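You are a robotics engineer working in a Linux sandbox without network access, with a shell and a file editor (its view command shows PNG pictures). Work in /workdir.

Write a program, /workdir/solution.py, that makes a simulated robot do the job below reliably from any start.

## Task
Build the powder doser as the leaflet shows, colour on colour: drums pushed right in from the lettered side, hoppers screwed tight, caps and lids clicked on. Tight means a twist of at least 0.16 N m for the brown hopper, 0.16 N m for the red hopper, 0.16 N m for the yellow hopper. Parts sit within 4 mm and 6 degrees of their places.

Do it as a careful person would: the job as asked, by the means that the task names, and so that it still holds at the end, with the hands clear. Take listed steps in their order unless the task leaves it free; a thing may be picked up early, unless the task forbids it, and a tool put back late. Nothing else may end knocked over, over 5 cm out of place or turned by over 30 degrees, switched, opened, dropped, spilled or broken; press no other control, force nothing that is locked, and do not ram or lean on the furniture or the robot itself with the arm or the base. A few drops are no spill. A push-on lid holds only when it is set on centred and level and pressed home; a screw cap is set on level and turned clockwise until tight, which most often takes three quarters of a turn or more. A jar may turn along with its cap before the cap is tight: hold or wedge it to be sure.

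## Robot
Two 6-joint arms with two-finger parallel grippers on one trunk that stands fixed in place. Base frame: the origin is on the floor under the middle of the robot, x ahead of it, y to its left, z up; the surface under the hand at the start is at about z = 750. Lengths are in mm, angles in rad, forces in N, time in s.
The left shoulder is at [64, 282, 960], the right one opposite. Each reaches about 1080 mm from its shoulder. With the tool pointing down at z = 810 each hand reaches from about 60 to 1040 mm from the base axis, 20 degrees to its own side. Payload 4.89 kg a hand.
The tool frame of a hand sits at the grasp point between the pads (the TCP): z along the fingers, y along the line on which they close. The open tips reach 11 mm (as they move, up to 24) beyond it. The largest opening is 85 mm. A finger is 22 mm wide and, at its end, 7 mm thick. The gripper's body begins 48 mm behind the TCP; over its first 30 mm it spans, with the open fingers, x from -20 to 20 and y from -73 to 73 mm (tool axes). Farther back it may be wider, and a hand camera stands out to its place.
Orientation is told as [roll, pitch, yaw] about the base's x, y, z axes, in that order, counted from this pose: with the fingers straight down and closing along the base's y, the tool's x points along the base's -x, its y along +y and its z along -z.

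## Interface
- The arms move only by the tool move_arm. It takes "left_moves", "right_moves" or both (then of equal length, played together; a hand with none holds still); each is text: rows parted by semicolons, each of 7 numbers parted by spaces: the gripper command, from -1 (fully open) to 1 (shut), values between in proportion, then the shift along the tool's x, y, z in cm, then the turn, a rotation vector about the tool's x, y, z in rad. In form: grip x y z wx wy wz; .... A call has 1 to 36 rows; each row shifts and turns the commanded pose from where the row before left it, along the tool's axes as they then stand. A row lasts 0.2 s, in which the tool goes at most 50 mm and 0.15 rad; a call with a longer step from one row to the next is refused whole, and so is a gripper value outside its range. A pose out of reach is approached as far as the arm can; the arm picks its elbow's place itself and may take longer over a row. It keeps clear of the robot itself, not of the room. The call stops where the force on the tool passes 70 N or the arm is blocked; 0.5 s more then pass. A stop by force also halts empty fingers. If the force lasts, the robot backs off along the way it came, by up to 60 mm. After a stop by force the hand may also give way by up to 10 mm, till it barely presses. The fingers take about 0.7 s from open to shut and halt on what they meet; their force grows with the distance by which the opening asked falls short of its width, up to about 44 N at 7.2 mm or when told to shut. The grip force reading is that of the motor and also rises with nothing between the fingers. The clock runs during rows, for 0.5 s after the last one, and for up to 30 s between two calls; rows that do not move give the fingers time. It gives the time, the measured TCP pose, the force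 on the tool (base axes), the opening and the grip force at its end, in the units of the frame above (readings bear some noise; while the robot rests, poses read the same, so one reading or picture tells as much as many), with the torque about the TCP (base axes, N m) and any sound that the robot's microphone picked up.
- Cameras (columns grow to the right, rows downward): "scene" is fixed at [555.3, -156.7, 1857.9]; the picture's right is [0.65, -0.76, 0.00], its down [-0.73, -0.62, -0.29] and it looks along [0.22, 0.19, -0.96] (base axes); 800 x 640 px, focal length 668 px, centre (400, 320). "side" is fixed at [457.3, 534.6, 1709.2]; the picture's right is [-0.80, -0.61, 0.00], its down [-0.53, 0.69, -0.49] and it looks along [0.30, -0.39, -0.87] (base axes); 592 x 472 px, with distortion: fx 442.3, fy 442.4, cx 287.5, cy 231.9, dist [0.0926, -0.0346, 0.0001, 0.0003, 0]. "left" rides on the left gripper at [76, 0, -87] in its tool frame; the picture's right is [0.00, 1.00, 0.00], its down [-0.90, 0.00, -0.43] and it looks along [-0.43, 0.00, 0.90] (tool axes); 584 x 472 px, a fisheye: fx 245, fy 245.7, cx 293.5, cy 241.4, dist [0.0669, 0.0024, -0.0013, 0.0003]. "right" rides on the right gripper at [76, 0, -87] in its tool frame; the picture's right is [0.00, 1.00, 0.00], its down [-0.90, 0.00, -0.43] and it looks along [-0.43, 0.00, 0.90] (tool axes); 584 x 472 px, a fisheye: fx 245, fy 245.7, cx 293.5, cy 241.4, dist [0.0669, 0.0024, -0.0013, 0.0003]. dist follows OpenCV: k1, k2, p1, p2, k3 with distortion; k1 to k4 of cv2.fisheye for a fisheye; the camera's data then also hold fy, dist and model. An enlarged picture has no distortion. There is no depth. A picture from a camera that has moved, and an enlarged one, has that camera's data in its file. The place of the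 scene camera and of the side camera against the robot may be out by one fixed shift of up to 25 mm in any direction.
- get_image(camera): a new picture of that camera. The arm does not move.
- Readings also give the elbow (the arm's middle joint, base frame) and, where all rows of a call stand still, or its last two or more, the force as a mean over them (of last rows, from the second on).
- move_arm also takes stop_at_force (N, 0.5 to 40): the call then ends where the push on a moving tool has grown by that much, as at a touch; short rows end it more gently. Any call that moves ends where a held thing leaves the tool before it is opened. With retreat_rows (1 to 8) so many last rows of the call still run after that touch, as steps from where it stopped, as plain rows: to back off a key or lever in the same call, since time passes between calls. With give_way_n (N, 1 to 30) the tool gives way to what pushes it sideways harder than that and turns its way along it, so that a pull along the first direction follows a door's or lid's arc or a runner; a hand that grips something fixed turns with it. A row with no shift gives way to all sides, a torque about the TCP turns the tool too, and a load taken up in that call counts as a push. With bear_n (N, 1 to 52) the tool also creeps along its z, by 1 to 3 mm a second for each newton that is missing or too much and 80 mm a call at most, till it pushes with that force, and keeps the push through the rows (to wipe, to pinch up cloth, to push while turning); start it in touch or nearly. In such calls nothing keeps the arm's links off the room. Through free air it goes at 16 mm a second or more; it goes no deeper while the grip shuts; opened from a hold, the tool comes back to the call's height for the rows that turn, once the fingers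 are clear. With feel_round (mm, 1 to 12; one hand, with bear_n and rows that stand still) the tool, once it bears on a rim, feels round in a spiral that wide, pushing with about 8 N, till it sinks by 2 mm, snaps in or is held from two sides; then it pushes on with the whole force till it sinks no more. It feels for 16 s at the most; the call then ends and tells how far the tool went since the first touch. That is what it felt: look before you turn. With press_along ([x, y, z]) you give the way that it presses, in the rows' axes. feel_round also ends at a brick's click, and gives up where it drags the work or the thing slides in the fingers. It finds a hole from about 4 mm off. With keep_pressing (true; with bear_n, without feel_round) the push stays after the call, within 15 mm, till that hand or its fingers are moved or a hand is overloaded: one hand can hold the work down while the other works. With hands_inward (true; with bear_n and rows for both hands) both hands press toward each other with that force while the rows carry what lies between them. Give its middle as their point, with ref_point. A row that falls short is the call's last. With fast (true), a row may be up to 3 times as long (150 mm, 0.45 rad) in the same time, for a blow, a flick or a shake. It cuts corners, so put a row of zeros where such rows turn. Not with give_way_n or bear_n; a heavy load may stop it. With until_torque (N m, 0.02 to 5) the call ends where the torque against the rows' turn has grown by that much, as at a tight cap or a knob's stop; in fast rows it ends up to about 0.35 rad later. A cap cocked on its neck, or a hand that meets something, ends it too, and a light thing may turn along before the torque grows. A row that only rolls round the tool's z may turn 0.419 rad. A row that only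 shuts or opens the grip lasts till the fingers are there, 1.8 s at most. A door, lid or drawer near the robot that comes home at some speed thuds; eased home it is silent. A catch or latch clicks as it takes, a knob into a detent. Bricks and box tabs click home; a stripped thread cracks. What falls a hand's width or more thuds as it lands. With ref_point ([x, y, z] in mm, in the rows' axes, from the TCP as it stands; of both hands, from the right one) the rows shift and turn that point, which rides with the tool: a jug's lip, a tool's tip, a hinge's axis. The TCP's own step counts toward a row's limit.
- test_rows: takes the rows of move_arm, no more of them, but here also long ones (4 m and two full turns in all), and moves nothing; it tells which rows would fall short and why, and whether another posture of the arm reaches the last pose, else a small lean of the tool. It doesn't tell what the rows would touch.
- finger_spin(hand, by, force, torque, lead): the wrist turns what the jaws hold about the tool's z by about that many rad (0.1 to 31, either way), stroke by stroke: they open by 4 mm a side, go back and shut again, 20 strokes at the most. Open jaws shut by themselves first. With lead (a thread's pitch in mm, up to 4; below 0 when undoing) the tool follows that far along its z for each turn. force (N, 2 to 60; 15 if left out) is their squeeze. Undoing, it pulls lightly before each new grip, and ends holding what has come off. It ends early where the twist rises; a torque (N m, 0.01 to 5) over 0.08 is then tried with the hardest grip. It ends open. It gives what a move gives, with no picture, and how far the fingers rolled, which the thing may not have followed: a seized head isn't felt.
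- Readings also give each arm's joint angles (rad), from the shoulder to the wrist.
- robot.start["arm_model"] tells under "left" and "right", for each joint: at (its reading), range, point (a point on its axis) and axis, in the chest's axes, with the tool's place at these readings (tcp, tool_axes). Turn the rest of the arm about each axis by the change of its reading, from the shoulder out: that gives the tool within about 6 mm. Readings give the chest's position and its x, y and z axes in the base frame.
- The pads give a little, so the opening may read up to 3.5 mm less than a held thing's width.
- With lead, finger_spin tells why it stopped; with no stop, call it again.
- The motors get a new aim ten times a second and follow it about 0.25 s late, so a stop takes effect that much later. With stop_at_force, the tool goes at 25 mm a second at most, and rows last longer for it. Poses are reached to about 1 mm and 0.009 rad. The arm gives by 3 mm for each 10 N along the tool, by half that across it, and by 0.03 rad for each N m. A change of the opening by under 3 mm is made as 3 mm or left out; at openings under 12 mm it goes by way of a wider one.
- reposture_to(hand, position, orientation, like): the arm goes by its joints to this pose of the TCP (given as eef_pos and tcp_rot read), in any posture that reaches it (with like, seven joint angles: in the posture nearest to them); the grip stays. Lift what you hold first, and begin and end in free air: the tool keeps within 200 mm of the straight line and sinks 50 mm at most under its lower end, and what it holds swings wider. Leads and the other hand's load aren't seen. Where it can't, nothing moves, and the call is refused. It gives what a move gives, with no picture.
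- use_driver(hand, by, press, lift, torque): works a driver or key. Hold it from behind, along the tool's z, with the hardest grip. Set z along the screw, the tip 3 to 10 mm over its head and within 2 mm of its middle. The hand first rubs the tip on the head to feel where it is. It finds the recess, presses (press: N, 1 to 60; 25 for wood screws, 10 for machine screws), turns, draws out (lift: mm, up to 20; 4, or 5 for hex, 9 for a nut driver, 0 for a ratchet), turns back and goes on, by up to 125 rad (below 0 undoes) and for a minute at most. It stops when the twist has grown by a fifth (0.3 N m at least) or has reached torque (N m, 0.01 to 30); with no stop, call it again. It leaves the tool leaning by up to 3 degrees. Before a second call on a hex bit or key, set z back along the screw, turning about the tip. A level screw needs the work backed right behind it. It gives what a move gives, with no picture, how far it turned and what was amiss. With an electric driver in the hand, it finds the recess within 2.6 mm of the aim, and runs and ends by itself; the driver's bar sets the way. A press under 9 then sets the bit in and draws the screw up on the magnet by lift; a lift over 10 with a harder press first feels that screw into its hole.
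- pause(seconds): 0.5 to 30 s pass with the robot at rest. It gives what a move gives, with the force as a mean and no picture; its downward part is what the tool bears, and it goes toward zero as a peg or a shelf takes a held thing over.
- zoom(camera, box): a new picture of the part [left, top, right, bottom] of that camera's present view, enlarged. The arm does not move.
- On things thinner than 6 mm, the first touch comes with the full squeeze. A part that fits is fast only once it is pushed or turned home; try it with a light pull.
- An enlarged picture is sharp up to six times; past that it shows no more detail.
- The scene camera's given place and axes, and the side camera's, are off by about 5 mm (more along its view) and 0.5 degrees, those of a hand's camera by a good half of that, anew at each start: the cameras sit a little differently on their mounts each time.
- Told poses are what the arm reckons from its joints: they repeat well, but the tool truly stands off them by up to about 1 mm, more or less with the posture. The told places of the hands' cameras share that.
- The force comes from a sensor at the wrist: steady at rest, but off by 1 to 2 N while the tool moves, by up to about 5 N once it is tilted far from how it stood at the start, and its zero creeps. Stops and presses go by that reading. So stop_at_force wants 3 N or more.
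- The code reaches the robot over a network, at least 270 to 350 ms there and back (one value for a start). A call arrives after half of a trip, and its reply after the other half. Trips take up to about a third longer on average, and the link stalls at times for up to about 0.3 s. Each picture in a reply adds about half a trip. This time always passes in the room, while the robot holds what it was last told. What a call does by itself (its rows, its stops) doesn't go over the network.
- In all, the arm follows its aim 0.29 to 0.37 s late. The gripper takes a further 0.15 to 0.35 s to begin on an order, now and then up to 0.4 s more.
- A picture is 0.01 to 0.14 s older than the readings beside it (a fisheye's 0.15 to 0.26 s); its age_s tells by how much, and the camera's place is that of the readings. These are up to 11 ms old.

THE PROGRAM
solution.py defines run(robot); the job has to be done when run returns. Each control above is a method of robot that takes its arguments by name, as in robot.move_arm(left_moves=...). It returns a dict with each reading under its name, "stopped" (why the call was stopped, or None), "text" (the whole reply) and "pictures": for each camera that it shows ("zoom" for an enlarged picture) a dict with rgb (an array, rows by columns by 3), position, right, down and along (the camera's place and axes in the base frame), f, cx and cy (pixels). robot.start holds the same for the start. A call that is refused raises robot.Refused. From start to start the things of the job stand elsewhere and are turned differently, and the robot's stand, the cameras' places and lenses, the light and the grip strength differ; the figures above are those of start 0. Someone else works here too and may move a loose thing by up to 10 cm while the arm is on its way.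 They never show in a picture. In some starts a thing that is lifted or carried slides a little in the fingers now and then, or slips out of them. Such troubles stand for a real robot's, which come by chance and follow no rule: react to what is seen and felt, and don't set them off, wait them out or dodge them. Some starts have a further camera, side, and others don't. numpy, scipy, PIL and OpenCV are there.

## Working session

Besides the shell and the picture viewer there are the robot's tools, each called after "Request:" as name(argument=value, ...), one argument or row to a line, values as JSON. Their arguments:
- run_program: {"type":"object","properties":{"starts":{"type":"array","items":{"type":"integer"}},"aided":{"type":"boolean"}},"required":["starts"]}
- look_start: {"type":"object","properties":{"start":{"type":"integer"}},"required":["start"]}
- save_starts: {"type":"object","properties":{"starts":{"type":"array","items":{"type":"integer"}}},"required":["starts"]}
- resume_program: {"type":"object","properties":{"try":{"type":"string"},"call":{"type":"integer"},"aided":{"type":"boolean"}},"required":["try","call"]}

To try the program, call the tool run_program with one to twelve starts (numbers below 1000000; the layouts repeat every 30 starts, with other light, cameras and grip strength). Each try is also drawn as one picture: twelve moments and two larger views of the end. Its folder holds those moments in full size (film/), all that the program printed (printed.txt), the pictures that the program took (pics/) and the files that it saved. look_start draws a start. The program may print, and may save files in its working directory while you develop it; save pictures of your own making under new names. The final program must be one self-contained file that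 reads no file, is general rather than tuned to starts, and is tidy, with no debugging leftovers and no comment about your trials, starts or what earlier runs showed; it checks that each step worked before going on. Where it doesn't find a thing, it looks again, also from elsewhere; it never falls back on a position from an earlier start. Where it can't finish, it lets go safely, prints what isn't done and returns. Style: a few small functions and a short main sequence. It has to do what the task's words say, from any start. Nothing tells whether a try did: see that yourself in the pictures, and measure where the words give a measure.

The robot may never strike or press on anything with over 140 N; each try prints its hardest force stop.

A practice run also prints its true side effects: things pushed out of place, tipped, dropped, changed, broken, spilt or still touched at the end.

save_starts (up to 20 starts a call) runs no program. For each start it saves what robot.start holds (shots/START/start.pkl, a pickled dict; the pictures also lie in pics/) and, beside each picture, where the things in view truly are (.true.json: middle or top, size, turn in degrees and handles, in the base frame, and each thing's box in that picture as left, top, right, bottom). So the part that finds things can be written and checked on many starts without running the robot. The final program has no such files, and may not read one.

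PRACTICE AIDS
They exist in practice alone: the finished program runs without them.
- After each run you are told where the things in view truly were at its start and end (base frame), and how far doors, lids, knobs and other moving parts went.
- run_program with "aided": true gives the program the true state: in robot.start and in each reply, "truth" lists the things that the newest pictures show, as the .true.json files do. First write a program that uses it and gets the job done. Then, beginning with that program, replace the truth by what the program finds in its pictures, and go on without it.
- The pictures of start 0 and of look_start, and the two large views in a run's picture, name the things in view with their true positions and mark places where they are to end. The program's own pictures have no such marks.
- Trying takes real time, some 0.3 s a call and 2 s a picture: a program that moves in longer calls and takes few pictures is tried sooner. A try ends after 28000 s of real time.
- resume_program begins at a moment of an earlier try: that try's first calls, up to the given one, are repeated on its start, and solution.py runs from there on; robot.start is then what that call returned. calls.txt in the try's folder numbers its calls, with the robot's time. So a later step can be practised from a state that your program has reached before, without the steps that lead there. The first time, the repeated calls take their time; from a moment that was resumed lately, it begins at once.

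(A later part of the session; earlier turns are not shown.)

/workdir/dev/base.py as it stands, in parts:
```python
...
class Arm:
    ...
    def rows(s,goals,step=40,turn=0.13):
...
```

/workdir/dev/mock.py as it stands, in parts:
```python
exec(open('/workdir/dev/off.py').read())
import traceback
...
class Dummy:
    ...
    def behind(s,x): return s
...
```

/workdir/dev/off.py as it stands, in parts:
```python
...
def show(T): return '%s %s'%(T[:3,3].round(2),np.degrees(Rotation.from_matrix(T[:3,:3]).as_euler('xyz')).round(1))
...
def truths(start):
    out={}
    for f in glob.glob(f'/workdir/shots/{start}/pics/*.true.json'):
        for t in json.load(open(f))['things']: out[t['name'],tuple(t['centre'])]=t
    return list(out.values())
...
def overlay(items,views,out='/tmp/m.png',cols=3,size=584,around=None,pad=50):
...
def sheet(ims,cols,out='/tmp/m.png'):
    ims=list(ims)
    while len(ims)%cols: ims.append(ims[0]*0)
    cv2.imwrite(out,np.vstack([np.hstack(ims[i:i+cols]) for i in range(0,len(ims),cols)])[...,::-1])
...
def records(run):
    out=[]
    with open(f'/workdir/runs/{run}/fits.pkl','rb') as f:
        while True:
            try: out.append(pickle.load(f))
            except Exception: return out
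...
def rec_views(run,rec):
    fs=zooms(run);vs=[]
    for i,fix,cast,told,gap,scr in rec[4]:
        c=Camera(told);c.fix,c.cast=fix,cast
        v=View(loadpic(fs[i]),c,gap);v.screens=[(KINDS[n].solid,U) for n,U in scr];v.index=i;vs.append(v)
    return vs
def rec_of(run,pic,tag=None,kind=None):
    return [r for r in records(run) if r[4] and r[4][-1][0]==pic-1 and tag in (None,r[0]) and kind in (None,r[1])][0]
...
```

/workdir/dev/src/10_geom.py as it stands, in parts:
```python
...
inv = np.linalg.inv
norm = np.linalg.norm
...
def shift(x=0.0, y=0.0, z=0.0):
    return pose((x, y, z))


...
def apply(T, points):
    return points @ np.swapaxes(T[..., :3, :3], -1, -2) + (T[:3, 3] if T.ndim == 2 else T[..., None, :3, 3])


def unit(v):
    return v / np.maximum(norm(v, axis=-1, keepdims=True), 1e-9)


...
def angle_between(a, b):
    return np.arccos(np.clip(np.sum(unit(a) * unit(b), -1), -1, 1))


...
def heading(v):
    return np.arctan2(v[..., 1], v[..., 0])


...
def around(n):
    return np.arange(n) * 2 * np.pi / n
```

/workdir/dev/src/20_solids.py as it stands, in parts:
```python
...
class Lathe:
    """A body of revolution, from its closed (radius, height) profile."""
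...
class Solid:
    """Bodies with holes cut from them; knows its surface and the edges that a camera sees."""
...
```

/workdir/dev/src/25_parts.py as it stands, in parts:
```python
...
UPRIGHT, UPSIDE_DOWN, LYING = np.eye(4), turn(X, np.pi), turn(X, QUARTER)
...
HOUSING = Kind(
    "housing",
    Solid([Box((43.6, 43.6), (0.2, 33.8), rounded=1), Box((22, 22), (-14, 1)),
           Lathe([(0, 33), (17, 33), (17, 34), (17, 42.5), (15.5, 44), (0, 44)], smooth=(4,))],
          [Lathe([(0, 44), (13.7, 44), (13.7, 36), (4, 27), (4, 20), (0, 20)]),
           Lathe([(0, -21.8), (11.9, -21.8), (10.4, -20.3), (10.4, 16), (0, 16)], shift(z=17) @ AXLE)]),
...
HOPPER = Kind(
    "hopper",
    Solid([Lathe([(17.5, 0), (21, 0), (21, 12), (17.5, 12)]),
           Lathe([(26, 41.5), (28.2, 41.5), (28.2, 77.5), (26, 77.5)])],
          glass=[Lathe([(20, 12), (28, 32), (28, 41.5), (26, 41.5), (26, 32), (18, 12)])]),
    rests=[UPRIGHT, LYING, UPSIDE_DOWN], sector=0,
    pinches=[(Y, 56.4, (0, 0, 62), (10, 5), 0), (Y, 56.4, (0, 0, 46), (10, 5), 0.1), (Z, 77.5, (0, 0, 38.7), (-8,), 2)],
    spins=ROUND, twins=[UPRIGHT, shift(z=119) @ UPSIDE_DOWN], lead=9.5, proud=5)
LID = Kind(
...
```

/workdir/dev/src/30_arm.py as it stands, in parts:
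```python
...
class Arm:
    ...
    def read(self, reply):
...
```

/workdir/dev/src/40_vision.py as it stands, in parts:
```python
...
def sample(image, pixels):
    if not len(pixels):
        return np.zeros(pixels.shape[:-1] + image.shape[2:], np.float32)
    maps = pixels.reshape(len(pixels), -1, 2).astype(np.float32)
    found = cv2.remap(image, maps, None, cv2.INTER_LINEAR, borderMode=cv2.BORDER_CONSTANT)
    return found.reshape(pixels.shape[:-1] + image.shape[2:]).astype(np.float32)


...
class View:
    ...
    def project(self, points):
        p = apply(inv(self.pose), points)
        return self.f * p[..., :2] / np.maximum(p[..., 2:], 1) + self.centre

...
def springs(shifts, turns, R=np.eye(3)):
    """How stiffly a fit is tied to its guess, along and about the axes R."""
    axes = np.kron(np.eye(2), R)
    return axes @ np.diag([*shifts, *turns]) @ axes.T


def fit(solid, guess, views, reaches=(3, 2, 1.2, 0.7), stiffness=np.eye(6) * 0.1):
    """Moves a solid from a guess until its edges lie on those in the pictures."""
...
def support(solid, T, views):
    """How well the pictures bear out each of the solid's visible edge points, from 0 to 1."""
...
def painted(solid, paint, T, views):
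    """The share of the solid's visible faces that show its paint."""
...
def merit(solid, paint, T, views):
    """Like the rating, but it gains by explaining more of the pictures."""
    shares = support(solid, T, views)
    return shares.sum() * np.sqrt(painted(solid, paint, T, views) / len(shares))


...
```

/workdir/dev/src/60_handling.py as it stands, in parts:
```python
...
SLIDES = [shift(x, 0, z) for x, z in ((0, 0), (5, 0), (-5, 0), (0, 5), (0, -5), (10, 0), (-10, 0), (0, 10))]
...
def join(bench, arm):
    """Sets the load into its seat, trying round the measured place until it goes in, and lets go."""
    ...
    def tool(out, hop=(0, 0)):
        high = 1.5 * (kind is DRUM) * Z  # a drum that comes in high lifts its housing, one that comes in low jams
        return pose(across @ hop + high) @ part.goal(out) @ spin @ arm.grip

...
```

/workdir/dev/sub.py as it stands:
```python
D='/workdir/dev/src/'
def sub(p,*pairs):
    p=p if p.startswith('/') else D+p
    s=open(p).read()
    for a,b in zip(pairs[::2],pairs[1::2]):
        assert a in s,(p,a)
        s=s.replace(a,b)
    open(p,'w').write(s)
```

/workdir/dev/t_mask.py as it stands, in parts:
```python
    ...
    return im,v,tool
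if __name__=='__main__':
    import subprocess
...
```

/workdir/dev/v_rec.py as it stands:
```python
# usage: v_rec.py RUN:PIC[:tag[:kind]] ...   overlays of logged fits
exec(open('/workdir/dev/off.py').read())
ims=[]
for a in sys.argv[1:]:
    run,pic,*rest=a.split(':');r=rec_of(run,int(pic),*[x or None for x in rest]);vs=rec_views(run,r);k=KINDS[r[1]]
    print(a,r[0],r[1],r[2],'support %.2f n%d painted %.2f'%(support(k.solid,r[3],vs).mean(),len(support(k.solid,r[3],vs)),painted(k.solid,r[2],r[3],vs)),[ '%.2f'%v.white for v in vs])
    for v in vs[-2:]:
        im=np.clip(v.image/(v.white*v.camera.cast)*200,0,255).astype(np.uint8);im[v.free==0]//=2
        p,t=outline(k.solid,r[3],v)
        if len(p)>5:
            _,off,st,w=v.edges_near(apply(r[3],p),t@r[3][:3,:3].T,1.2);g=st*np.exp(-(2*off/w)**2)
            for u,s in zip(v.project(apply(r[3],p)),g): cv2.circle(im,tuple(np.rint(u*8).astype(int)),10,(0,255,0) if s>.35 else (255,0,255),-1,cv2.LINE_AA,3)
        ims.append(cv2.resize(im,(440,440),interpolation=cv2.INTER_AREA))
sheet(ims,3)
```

View /tmp/m.png

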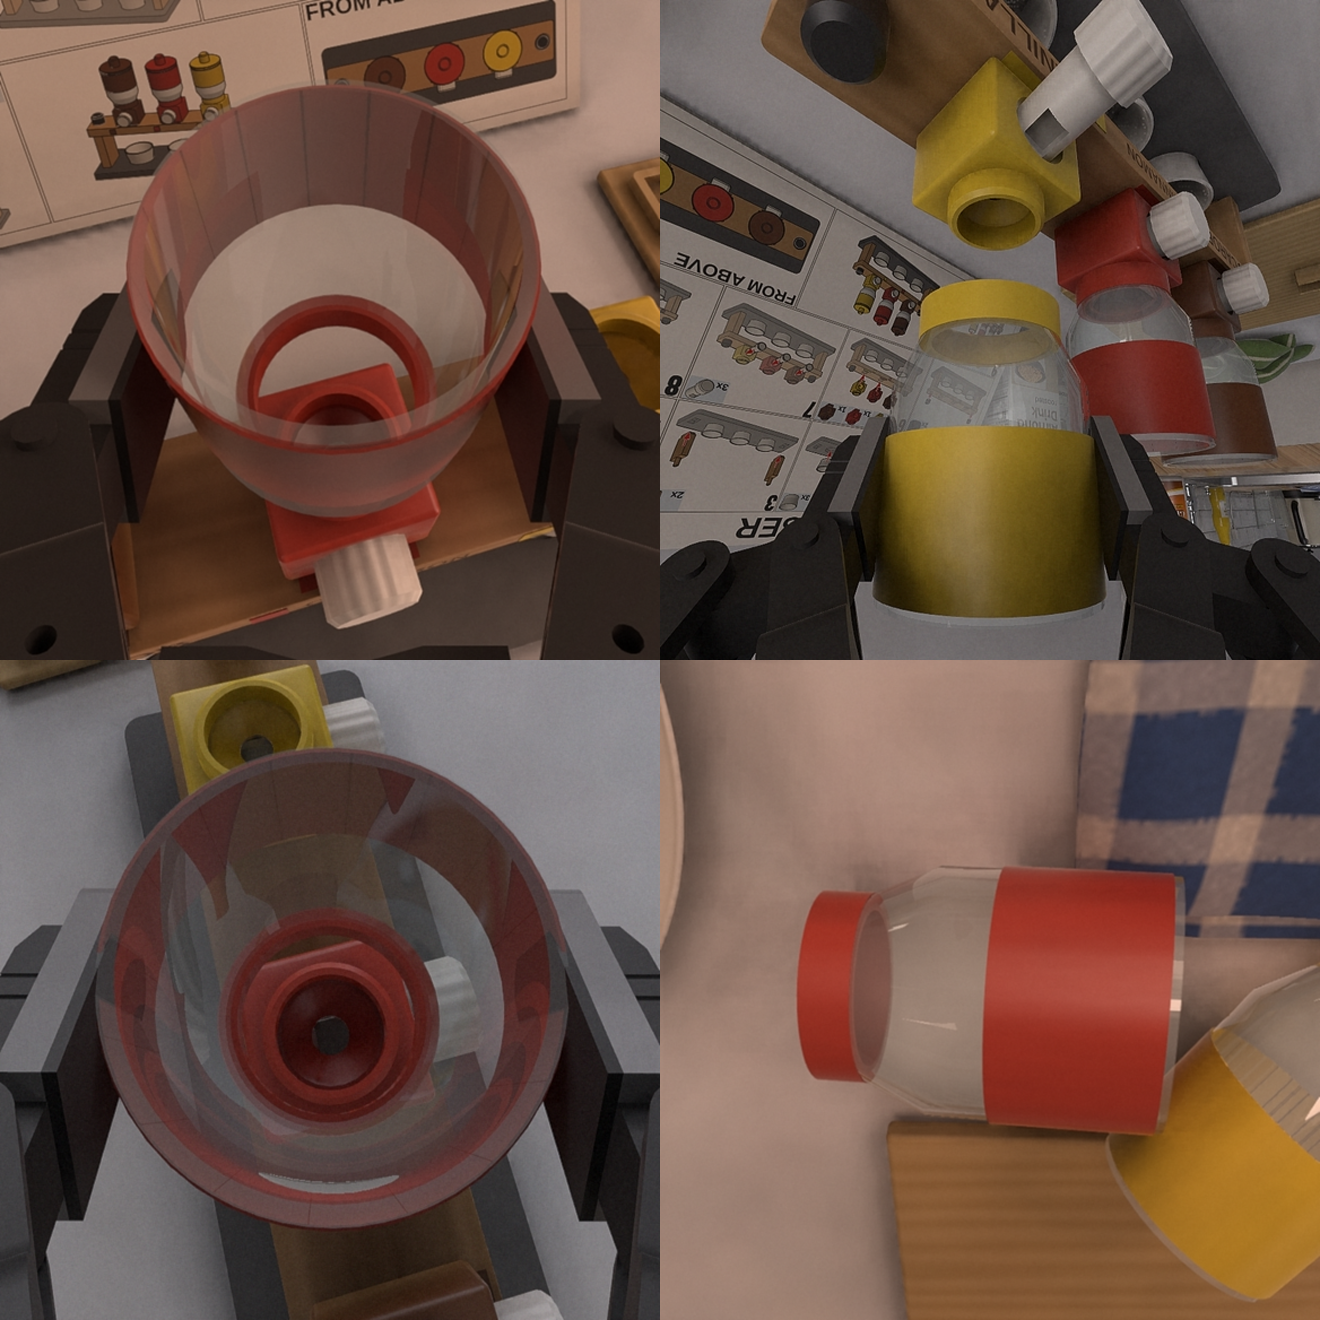

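```bash
cd /workdir; export OMP_NUM_THREADS=1; cat > dev/rz.py <<'E'
# edge response over (r,z) circles for logged examine fits of a round part
exec(open('/workdir/dev/off.py').read())
def rzmap(items,rs,zs):
    acc=np.zeros((len(zs),len(rs)));cnt=np.zeros_like(acc)+1e-6
    for T,vs in items:
        for v in vs:
            g=np.log(v.image/v.white+0.15).astype(np.float32)
            gx=cv2.Sobel(g,-1,1,0,scale=1/8);gy=cv2.Sobel(g,-1,0,1,scale=1/8)
            a=around(72);P=np.stack(np.broadcast_arrays(rs[None,:,None]*np.cos(a),rs[None,:,None]*np.sin(a),zs[:,None,None]+0*a),-1)
            t=np.stack([-np.sin(a),np.cos(a),0*a],-1)
            u=v.project(apply(T,P.reshape(-1,3))).reshape(*P.shape[:-1],2);u2=v.project(apply(T,(P+.1*t).reshape(-1,3))).reshape(u.shape)
            n=unit(u2-u)[...,::-1]*[1,-1];U=u.reshape(-1,72,2)
            d=norm(sample(gx,U)*n.reshape(-1,72,2)[...,:1]+sample(gy,U)*n.reshape(-1,72,2)[...,1:],axis=-1);f=sample(v.free,U)
            acc+=((d**2/(d**2+.02**2))*f).sum(1).reshape(acc.shape);cnt+=f.sum(1).reshape(acc.shape)
    return acc/cnt
if __name__=='__main__':
    items=[]
    for s in (0,3,5,9,12,19,8):
        run=f'033_start{s}'
        for r in records(run):
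            if r[0]=='examine' and r[1]=='hopper' and len(items)<200:
                vs=rec_views(run,r)
                if support(HOPPER.solid,r[3],vs).mean()>.48: items.append((r[3],vs))
    print(len(items))
    rs=np.arange(12,32,.1);ims=[]
    for z0 in (-4,28,66):
        zs=np.arange(z0,z0+20,.1);m=rzmap(items[::2],rs,zs)
        im=cv2.applyColorMap(np.uint8(np.clip(m/.8,0,1)*255),cv2.COLORMAP_TURBO)[::-1,:,::-1].copy();im=cv2.resize(im,(440,440))
        for r in range(12,32,2): cv2.putText(im,str(r),(int((r-12)*22),435),0,.35,(255,255,255));im[420:,int((r-12)*22)]=255
        for z in range(z0,z0+20,2): cv2.putText(im,str(z),(0,int(439-(z-z0)*22)),0,.35,(255,255,255));im[int(439-(z-z0)*22),:30]=255
        ims.append(im)
        from scipy.ndimage import maximum_filter
        for i,j in zip(*np.nonzero((m==maximum_filter(m,9))&(m>.3))): print('r %.1f z %.1f %.2f'%(rs[j],zs[i],m[i,j]))
    sheet(ims,3)
E
python dev/rz.py
```

```text
70Traceback (most recent call last):
  File "/workdir/dev/rz.py", line 27, in <module>
    zs=np.arange(z0,z0+20,.1);m=rzmap(items[::2],rs,zs)
                                ~~~~~^^^^^^^^^^^^^^^^^^
  File "/workdir/dev/rz.py", line 13, in rzmap
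    d=norm(sample(gx,U)*n.reshape(-1,72,2)[...,:1]+sample(gy,U)*n.reshape(-1,72,2)[...,1:],axis=-1);f=sample(v.free,U)
           ~~~~~~^^^^^^
  File "/workdir/dev/src/40_vision.py", line 30, in sample
    found = cv2.remap(image, maps, None, cv2.INTER_LINEAR, borderMode=cv2.BORDER_CONSTANT)
cv2.error: OpenCV(4.12.0) /io/opencv/modules/imgproc/src/imgwarp.cpp:1713: error: (-215:Assertion failed) dst.cols < SHRT_MAX && dst.rows < SHRT_MAX && src.cols < SHRT_MAX && src.rows < SHRT_MAX in function 'remap'
```

View /tmp/m.png

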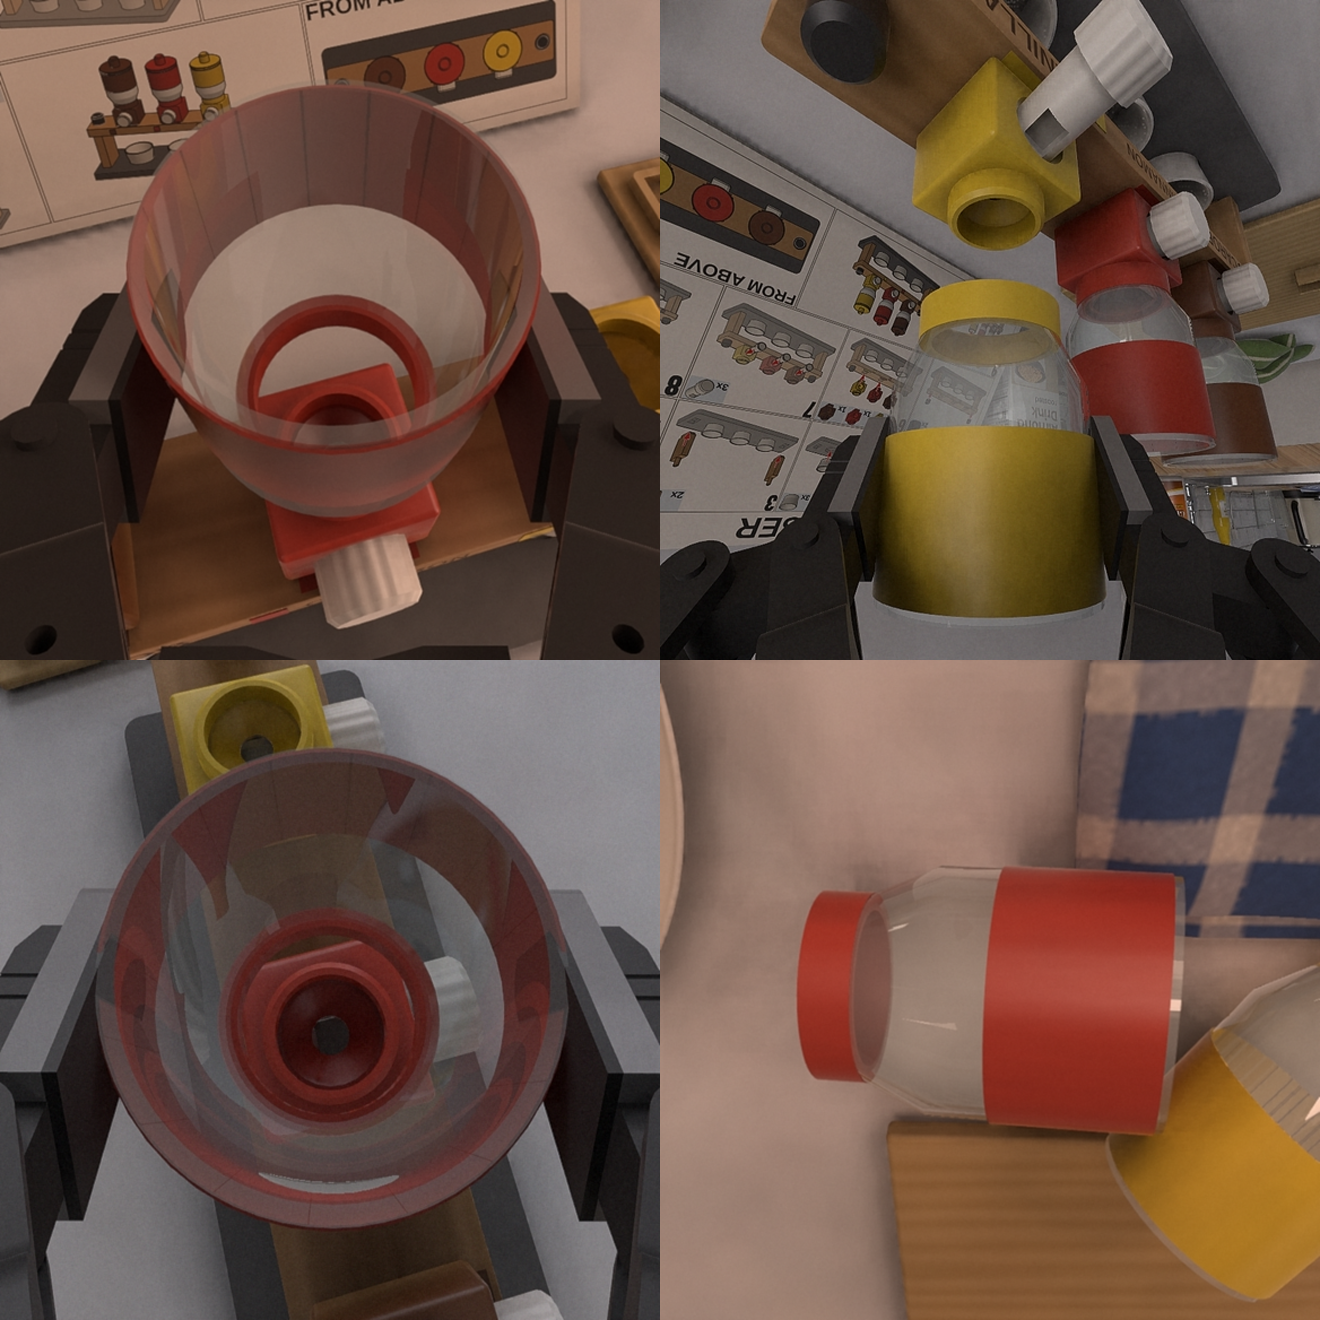

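```bash
cd /workdir; export OMP_NUM_THREADS=1; sed -i 's/np.arange(12,32,.1)/np.arange(12,32,.2)/; s/np.arange(z0,z0+20,.1)/np.arange(z0,z0+20,.2)/; s/maximum_filter(m,9)/maximum_filter(m,5)/' dev/rz.py; python dev/rz.py
```

```text
70
r 27.8 z -3.2 0.35
r 28.8 z -1.8 0.35
r 15.8 z -0.2 0.45
r 16.6 z 0.0 0.45
r 18.8 z 0.8 0.51
r 21.6 z 1.0 0.65
r 17.2 z 1.8 0.50
r 26.0 z 4.2 0.44
r 25.2 z 5.6 0.45
r 17.4 z 6.8 0.37
r 24.0 z 7.4 0.46
r 16.6 z 8.0 0.37
r 20.6 z 9.8 0.47
r 13.8 z 10.0 0.37
r 25.0 z 10.0 0.42
r 21.4 z 12.0 0.67
r 17.8 z 12.2 0.54
r 19.0 z 12.6 0.57
r 26.8 z 14.8 0.37
r 28.0 z 15.6 0.37
r 28.4 z 28.0 0.44
r 26.0 z 28.2 0.36
r 26.4 z 29.2 0.36
r 30.0 z 32.8 0.36
r 28.4 z 33.2 0.39
r 31.6 z 36.0 0.44
r 28.4 z 41.0 0.75
r 29.0 z 47.0 0.38
r 28.8 z 66.4 0.38
r 28.8 z 69.0 0.38
r 28.8 z 69.8 0.38
r 28.8 z 70.8 0.37
r 26.4 z 73.2 0.43
r 28.2 z 77.2 0.81
r 25.8 z 79.6 0.63
```

View /tmp/m.png

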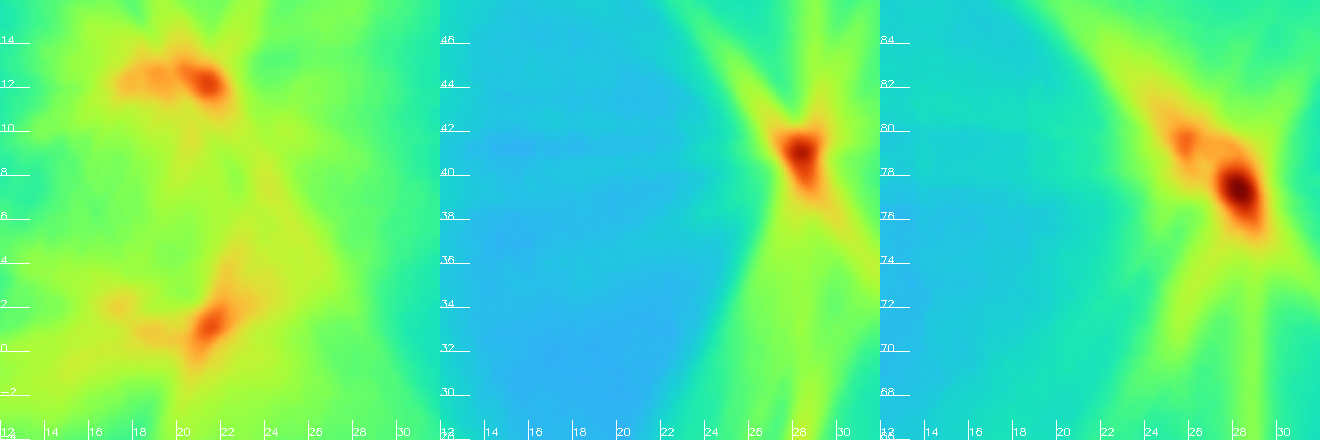

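```bash
cd /workdir; export OMP_NUM_THREADS=1
cp -r dev/src dev/src_033
cat > dev/t_hop.py <<'E'
exec(open('/workdir/dev/off.py').read())
import re
OLD=HOPPER.solid
NEW=Solid([Lathe([(17.5,0.8),(21.4,0.8),(21.4,12.1),(17.8,12.1)]),Lathe([(27.6,41),(28.3,41),(28.3,77.3),(27.6,77.3),(27,72),(27,55)],smooth=(0,3,4,5))],
   glass=[Lathe([(20,12),(28,32),(28,79.6),(26,79.6),(26,32),(18,12)])])
NEW2=Solid([Lathe([(17.5,0.8),(21.4,0.8),(21.4,12.1),(17.8,12.1)]),Lathe([(27.6,41),(28.3,41),(28.3,77.3),(27.6,77.3),(27,72),(27,55)],smooth=(0,3,4,5))],
   glass=[Lathe([(20,12),(28,32),(28,41),(26,41),(26,32),(18,12)])])
print([len(s.edges[0]) for s in (OLD,NEW)])
for s in (0,3,5,8,9,12,14,19):
    run=f'033_start{s}';L=open(f'/workdir/runs/{run}/log.txt').read().split('\n')
    for r in records(run):
        if r[0]=='hand' and r[1]=='hopper':
            p=r[4][0][0]+1;k=[i for i,l in enumerate(L) if f' p{p} ' in l and 'feel join' in l]
            if not k: continue
            out=float(L[k[0]].split('[')[-1].split()[0]);v=rec_views(run,r)[0];tool=v.told@inv(v.camera.told)
            tied=springs((0.1,3,0.1),(30,1,30),tool[:3,:3]);row=[]
            for S in (OLD,NEW2):
                fs=[fit(S,tool@sl@inv(tool)@r[3],[v],stiffness=tied) for sl in SLIDES];m=[merit(S,r[2],T,[v]) for T in fs];T=fs[int(np.argmax(m))]
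                row.append('out %.1f d%s sup %.2f p %.2f'%(out+(inv(r[3])@T)[2,3],(inv(r[3])@T)[:2,3].round(1),support(S,T,[v]).mean(),painted(S,r[2],T,[v])))
            print(s,r[2],p,'view %.0f'%np.degrees(angle_between(v.eye-apply(r[3],OLD.middle),r[3][:3,2])),'logged %.1f |'%out,' | '.join(row))
E
python dev/t_hop.py
```

```text
[584, 425]
0 red 247 view 45 logged 4.4 | out 4.7 d[-0.1  0. ] sup 0.63 p 0.51 | out 2.5 d[1. 0.] sup 0.67 p 0.45
0 brown 263 view 74 logged 3.6 | out 3.6 d[ 0.1 -0. ] sup 0.67 p 0.47 | out 3.5 d[0.2 0.3] sup 0.68 p 0.46
0 yellow 279 view 86 logged 4.2 | out 4.2 d[-0.1 -0.1] sup 0.63 p 0.54 | out 4.1 d[-0.  -1.1] sup 0.66 p 0.53
3 red 208 view 16 logged 11.8 | out 11.4 d[ -3.5 -11.9] sup 0.50 p 0.16 | out 11.1 d[-0.3 -0.1] sup 0.41 p 0.14
3 red 210 view 15 logged 12.1 | out 12.8 d[ 2.7 10.8] sup 0.41 p 0.20 | out 19.4 d[-1.6 -6.6] sup 0.46 p 0.11
3 red 212 view 15 logged 11.9 | out 12.0 d[-0.  -0.1] sup 0.39 p 0.17 | out 11.1 d[ -4.2 -12.8] sup 0.71 p 0.07
3 red 219 view 6 logged 4.5 | out 4.6 d[0.  0.1] sup 0.62 p 0.13 | out 4.1 d[0.1 0.1] sup 0.71 p 0.09
3 brown 235 view 90 logged 3.7 | out 3.7 d[ 0. -0.] sup 0.72 p 0.27 | out 3.9 d[-0.  -0.6] sup 0.73 p 0.23
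3 yellow 247 view 86 logged 3.4 | out 3.3 d[ 0. -0.] sup 0.66 p 0.55 | out 3.3 d[ 0.2 -0.8] sup 0.71 p 0.54
5 red 201 view 34 logged 6.8 | out 6.8 d[-0.   0.1] sup 0.65 p 0.43 | out 4.6 d[ 0.7 -0. ] sup 0.75 p 0.36
5 brown 213 view 22 logged 7.7 | out 7.5 d[0.3 0.2] sup 0.60 p 0.18 | out 4.7 d[ 0.7 -0.6] sup 0.69 p 0.19
5 yellow 225 view 81 logged 4.2 | out 4.2 d[ 0.1 -0. ] sup 0.61 p 0.54 | out 4.2 d[-0.3  0.5] sup 0.68 p 0.55
8 red 196 view 78 logged 3.2 | out 3.2 d[ 0. -0.] sup 0.65 p 0.49 | out 3.2 d[-0.2  0.4] sup 0.68 p 0.47
8 brown 208 view 69 logged 1.8 | out -1.3 d[ 0.1 -2.9] sup 0.33 p 0.17 | out 2.2 d[ 0.1 -1.3] sup 0.36 p 0.16
8 brown 256 view 73 logged 3.9 | out 3.9 d[-0. -0.] sup 0.69 p 0.51 | out 3.9 d[0.1 0.2] sup 0.68 p 0.50
8 yellow 277 view 73 logged 3.9 | out 3.9 d[ 0. -0.] sup 0.68 p 0.61 | out 3.9 d[-0.1  0.3] sup 0.71 p 0.59
9 red 197 view 31 logged 6.8 | out 6.9 d[0.  0.1] sup 0.61 p 0.29 | out 4.2 d[1. 0.] sup 0.73 p 0.28
9 brown 209 view 73 logged 4.7 | out 4.7 d[0. 0.] sup 0.70 p 0.52 | out 4.5 d[0.  0.2] sup 0.70 p 0.50
9 yellow 221 view 7 logged 4.8 | out 4.8 d[-0.   0.4] sup 0.50 p 0.37 | out 4.4 d[0.  0.5] sup 0.53 p 0.31
9 yellow 233 view 69 logged 5.6 | out 5.4 d[ 0.2 -0.1] sup 0.59 p 0.64 | out 5.1 d[0.3 0. ] sup 0.65 p 0.60
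12 red 202 view 72 logged 4.6 | out 4.6 d[-0.  0.] sup 0.67 p 0.58 | out 4.8 d[0.  0.4] sup 0.72 p 0.56
12 brown 218 view 72 logged 4.3 | out 4.4 d[-0.  0.] sup 0.63 p 0.59 | out 4.6 d[-0.   0.3] sup 0.67 p 0.57
12 yellow 230 view 86 logged 3.6 | out 3.6 d[-0.1  0. ] sup 0.67 p 0.55 | out 3.6 d[-0.  1.] sup 0.69 p 0.55
14 red 196 view 22 logged 10.5 | out 10.6 d[-0.   0.1] sup 0.56 p 0.11 | out 7.2 d[-0.5 -0.9] sup 0.70 p 0.09
19 red 197 view 71 logged 3.4 | out 3.4 d[ 0. -0.] sup 0.66 p 0.60 | out 3.6 d[ 0.3 -0.3] sup 0.70 p 0.59
19 brown 213 view 71 logged 4.2 | out 4.2 d[0. 0.] sup 0.63 p 0.51 | out 4.5 d[-0.1 -0.5] sup 0.68 p 0.48
19 yellow 229 view 85 logged 4.8 | out 4.8 d[-0.1 -0.2] sup 0.61 p 0.56 | out 4.7 d[-0.9  0.5] sup 0.65 p 0.55
```

```bash
cd /workdir; export OMP_NUM_THREADS=1; python - <<'E'
exec(open('/workdir/dev/sub.py').read())
sub('25_parts.py','''    Solid([Lathe([(17.5, 0), (21, 0), (21, 12), (17.5, 12)]),
           Lathe([(26, 41.5), (28.2, 41.5), (28.2, 77.5), (26, 77.5)])],
          glass=[Lathe([(20, 12), (28, 32), (28, 41.5), (26, 41.5), (26, 32), (18, 12)])]),''',
'''    Solid([Lathe([(17.5, 0.8), (21.4, 0.8), (21.4, 12.1), (17.8, 12.1)]),
           Lathe([(28.3, 41), (28.3, 77.3), (27.6, 77.3), (27, 72), (27, 55), (27.6, 41)], smooth=(2, 3, 4, 5))],
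          glass=[Lathe([(20, 12), (28, 32), (28, 79.6), (26, 79.6), (26, 32), (18, 12)])]),''',
'(Z, 77.5, (0, 0, 38.7), (-8,), 2)','(Z, 78.8, (0, 0, 40.2), (-8,), 2)',
'lead=9.5, proud=5)','lead=8.7, proud=4.3)','shift(z=119) @ UPSIDE_DOWN','shift(z=118.3) @ UPSIDE_DOWN')
E
grep -h hopper shots/0/pics/000_scene.true.json | head -c 100; python - <<'E'
exec(open('/workdir/dev/off.py').read())
print([t for t in truths(0) if 'hopper' in t['name']][:1])
run='033_start14';S=HOPPER.solid;ims=[]
for p in (196,197):
    r=rec_of(run,p,'hand');v=rec_views(run,r)[0];tool=v.told@inv(v.camera.told);tied=springs((0.1,3,0.1),(30,1,30),tool[:3,:3])
    fs=[fit(S,tool@sl@inv(tool)@r[3],[v],stiffness=tied) for sl in SLIDES];T=max(fs,key=lambda T:merit(S,'red',T,[v]))
    h=rec_of(run,p,'refit')[3];vv=v.behind([(S,T)])
    c=[fit(HOUSING.solid,shift(z=dz)@h,[vv]) for dz in range(-4,50,3)];H=max(c,key=lambda U:support(HOUSING.solid,U,[vv]).mean()*len(support(HOUSING.solid,U,[vv]))**.5)
    print(p,show(T),'|',show(H),'%.2f'%support(HOUSING.solid,H,[vv]).mean(),'| rel',show(inv(H)@T))
    ims+=overlay([(S,T),(HOUSING.solid,H)],[v],None,size=660)
sheet(ims,2)
E
```

```text
{"time_s": 0.0, "things": [{"name": "doser plinth", "centre": [864.0, 52.0, 758.0], "size": [330.0, [{'name': 'brown hopper', 'centre': [1086.0, 485.0, 778.0], 'size': [56.0, 56.0, 78.0], 'yaw': -175.0, 'tilt': 90, 'foot_top_z': [748.0, 809.0], 'box': [350, 380, 389, 408]}]
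196 [696.18  50.97 899.35] [ -0.7   0.6 105.4] | [695.18  50.99 851.75] [-0.  -0.4  0.7] 0.58 | rel [ 1.34 -0.05 47.59] [ -0.3   0.4 104.8]
197 [693.9   53.26 929.  ] [ -0.2  -0.2 105.3] | [696.26  51.89 885.98] [-0.5 -2.2 -0.3] 0.50 | rel [-0.71  1.02 43.09] [  1.8  -1.2 105.6]
```

View /tmp/m.png

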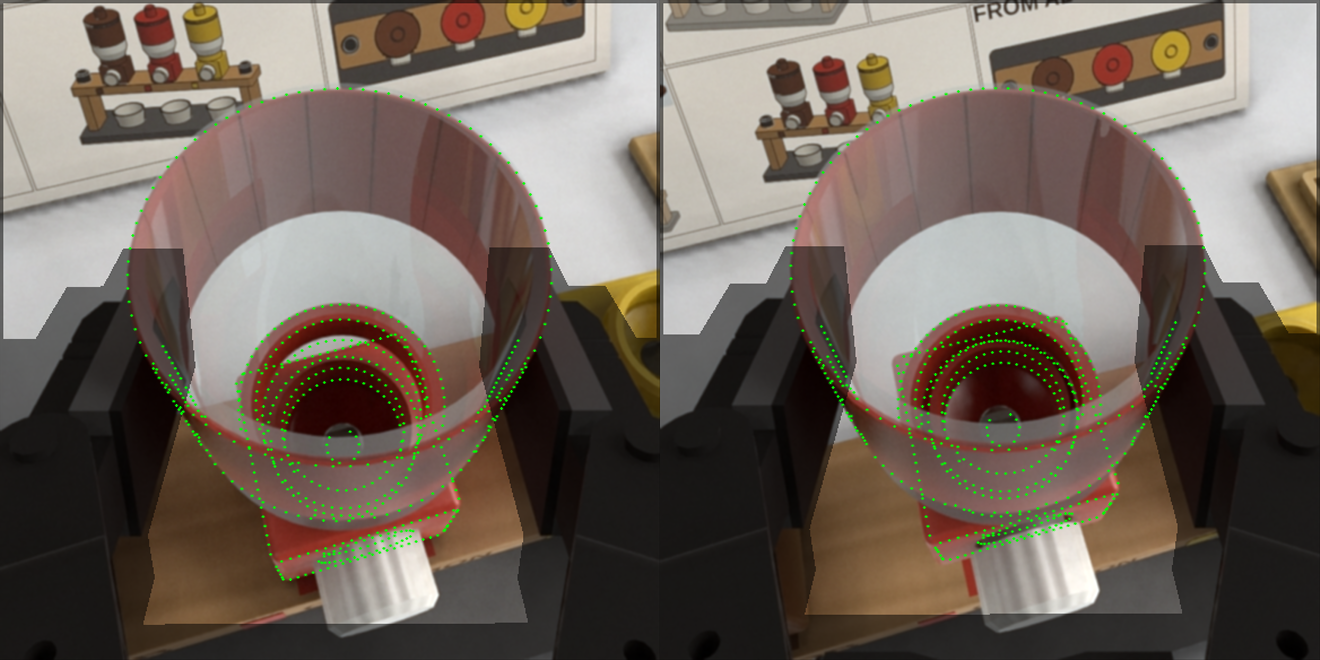

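```bash
cd /workdir; export OMP_NUM_THREADS=1; cat > /tmp/a.py <<'E'
exec(open('/workdir/dev/off.py').read())
import re
for s in (0,3,5,9,12,19):
    run=f'033_start{s}';L=open(f'/workdir/runs/{run}/log.txt').read().split('\n');R=records(run);rows=[]
    yaw=heading([r for r in R if r[1]=='bridge' and r[0]=='examine'][-1][3][:3,0])
    for i,l in enumerate(L):
        if 'refit bridge' in l and i+1<len(L) and 'clasp' in L[i+1] and 'lean 0.4' in L[i+1]+L[i+1].replace('0.39','0.4'):
            p=int(l.split()[2][1:]);r=rec_of(run,p,'refit','bridge');e=np.array(l.split('true-err [')[1].strip('] ').split(),float);side=1 if 'left' in L[i+1] else -1
            d=heading(r[3][:3,0])-yaw
            rows.append('%s mid%+.1f yaw%+.1f end%+.1f'%('LR'[side<0],e[0],np.degrees(d),e[0]-side*145*d))
    print(s,' | '.join(rows[:9]))
E
python /tmp/a.py; python dev/v_rec.py 033_start5:187:refit:bridge 033_start5:267:refit:bridge 033_start0:329:refit:bridge
```

```text
0 L mid-1.6 yaw+0.0 end-1.7 | R mid-1.6 yaw+0.2 end-1.2 | R mid-2.0 yaw+0.2 end-1.6 | R mid-1.4 yaw-0.1 end-1.6 | L mid-1.0 yaw-0.1 end-0.9 | L mid-0.5 yaw+0.3 end-1.3 | R mid+0.8 yaw+0.1 end+1.1 | R mid+1.8 yaw-0.5 end+0.4 | L mid+4.4 yaw+0.1 end+4.2
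3 L mid-0.3 yaw-0.3 end+0.6 | R mid+0.1 yaw-0.3 end-0.7 | R mid+0.5 yaw-0.4 end-0.6 | R mid+0.6 yaw-0.7 end-1.3 | L mid+2.3 yaw-0.0 end+2.3 | L mid+2.4 yaw+0.0 end+2.4 | R mid+2.4 yaw-0.5 end+1.1 | R mid+1.4 yaw-0.3 end+0.7 | L mid+1.1 yaw+0.2 end+0.7
5 L mid-0.3 yaw-0.6 end+1.1 | R mid-1.4 yaw-0.1 end-1.5 | R mid+0.9 yaw-0.6 end-0.6 | R mid+2.0 yaw-0.8 end-0.1 | L mid+2.8 yaw-0.1 end+3.0 | L mid+2.7 yaw+0.1 end+2.5 | R mid+3.1 yaw-0.2 end+2.7 | R mid+2.5 yaw-0.4 end+1.5 | L mid+1.6 yaw+0.1 end+1.4
9 L mid-0.2 yaw+0.3 end-0.9 | R mid-0.5 yaw+0.5 end+0.8 | R mid-0.7 yaw+0.4 end+0.3 | R mid-0.7 yaw+0.4 end+0.3 | L mid-0.9 yaw+0.1 end-1.1 | L mid+0.7 yaw+0.5 end-0.5 | R mid-0.4 yaw+0.0 end-0.3 | R mid-0.4 yaw+0.0 end-0.3 | L mid-1.5 yaw-0.0 end-1.4
12 L mid-0.7 yaw-0.1 end-0.5 | R mid-0.9 yaw+0.3 end-0.2 | R mid-1.1 yaw+0.2 end-0.5 | R mid-0.6 yaw+0.2 end-0.0 | L mid-0.9 yaw+0.2 end-1.4 | L mid-1.1 yaw+0.3 end-1.7 | R mid-0.9 yaw+0.2 end-0.4 | R mid-0.1 yaw-0.1 end-0.4 | L mid-0.1 yaw-0.3 end+0.8
19 L mid+0.2 yaw+0.0 end+0.1 | L mid+0.2 yaw-0.1 end+0.4 | R mid+0.3 yaw+0.1 end+0.5 | R mid+0.4 yaw+0.1 end+0.6 | L mid+0.5 yaw+0.3 end-0.3 | L mid+0.5 yaw+0.3 end-0.3 | L mid+0.5 yaw+0.2 end-0.1 | R mid+0.8 yaw-0.2 end+0.4 | L mid+0.6 yaw+0.1 end+0.4
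033_start5:187:refit:bridge refit bridge beech support 0.59 n160 painted 0.30 ['36522.20']
033_start5:267:refit:bridge refit bridge beech support 0.69 n165 painted 0.58 ['33113.00']
033_start0:329:refit:bridge refit bridge beech support 0.32 n155 painted 0.49 ['45139.55']
```

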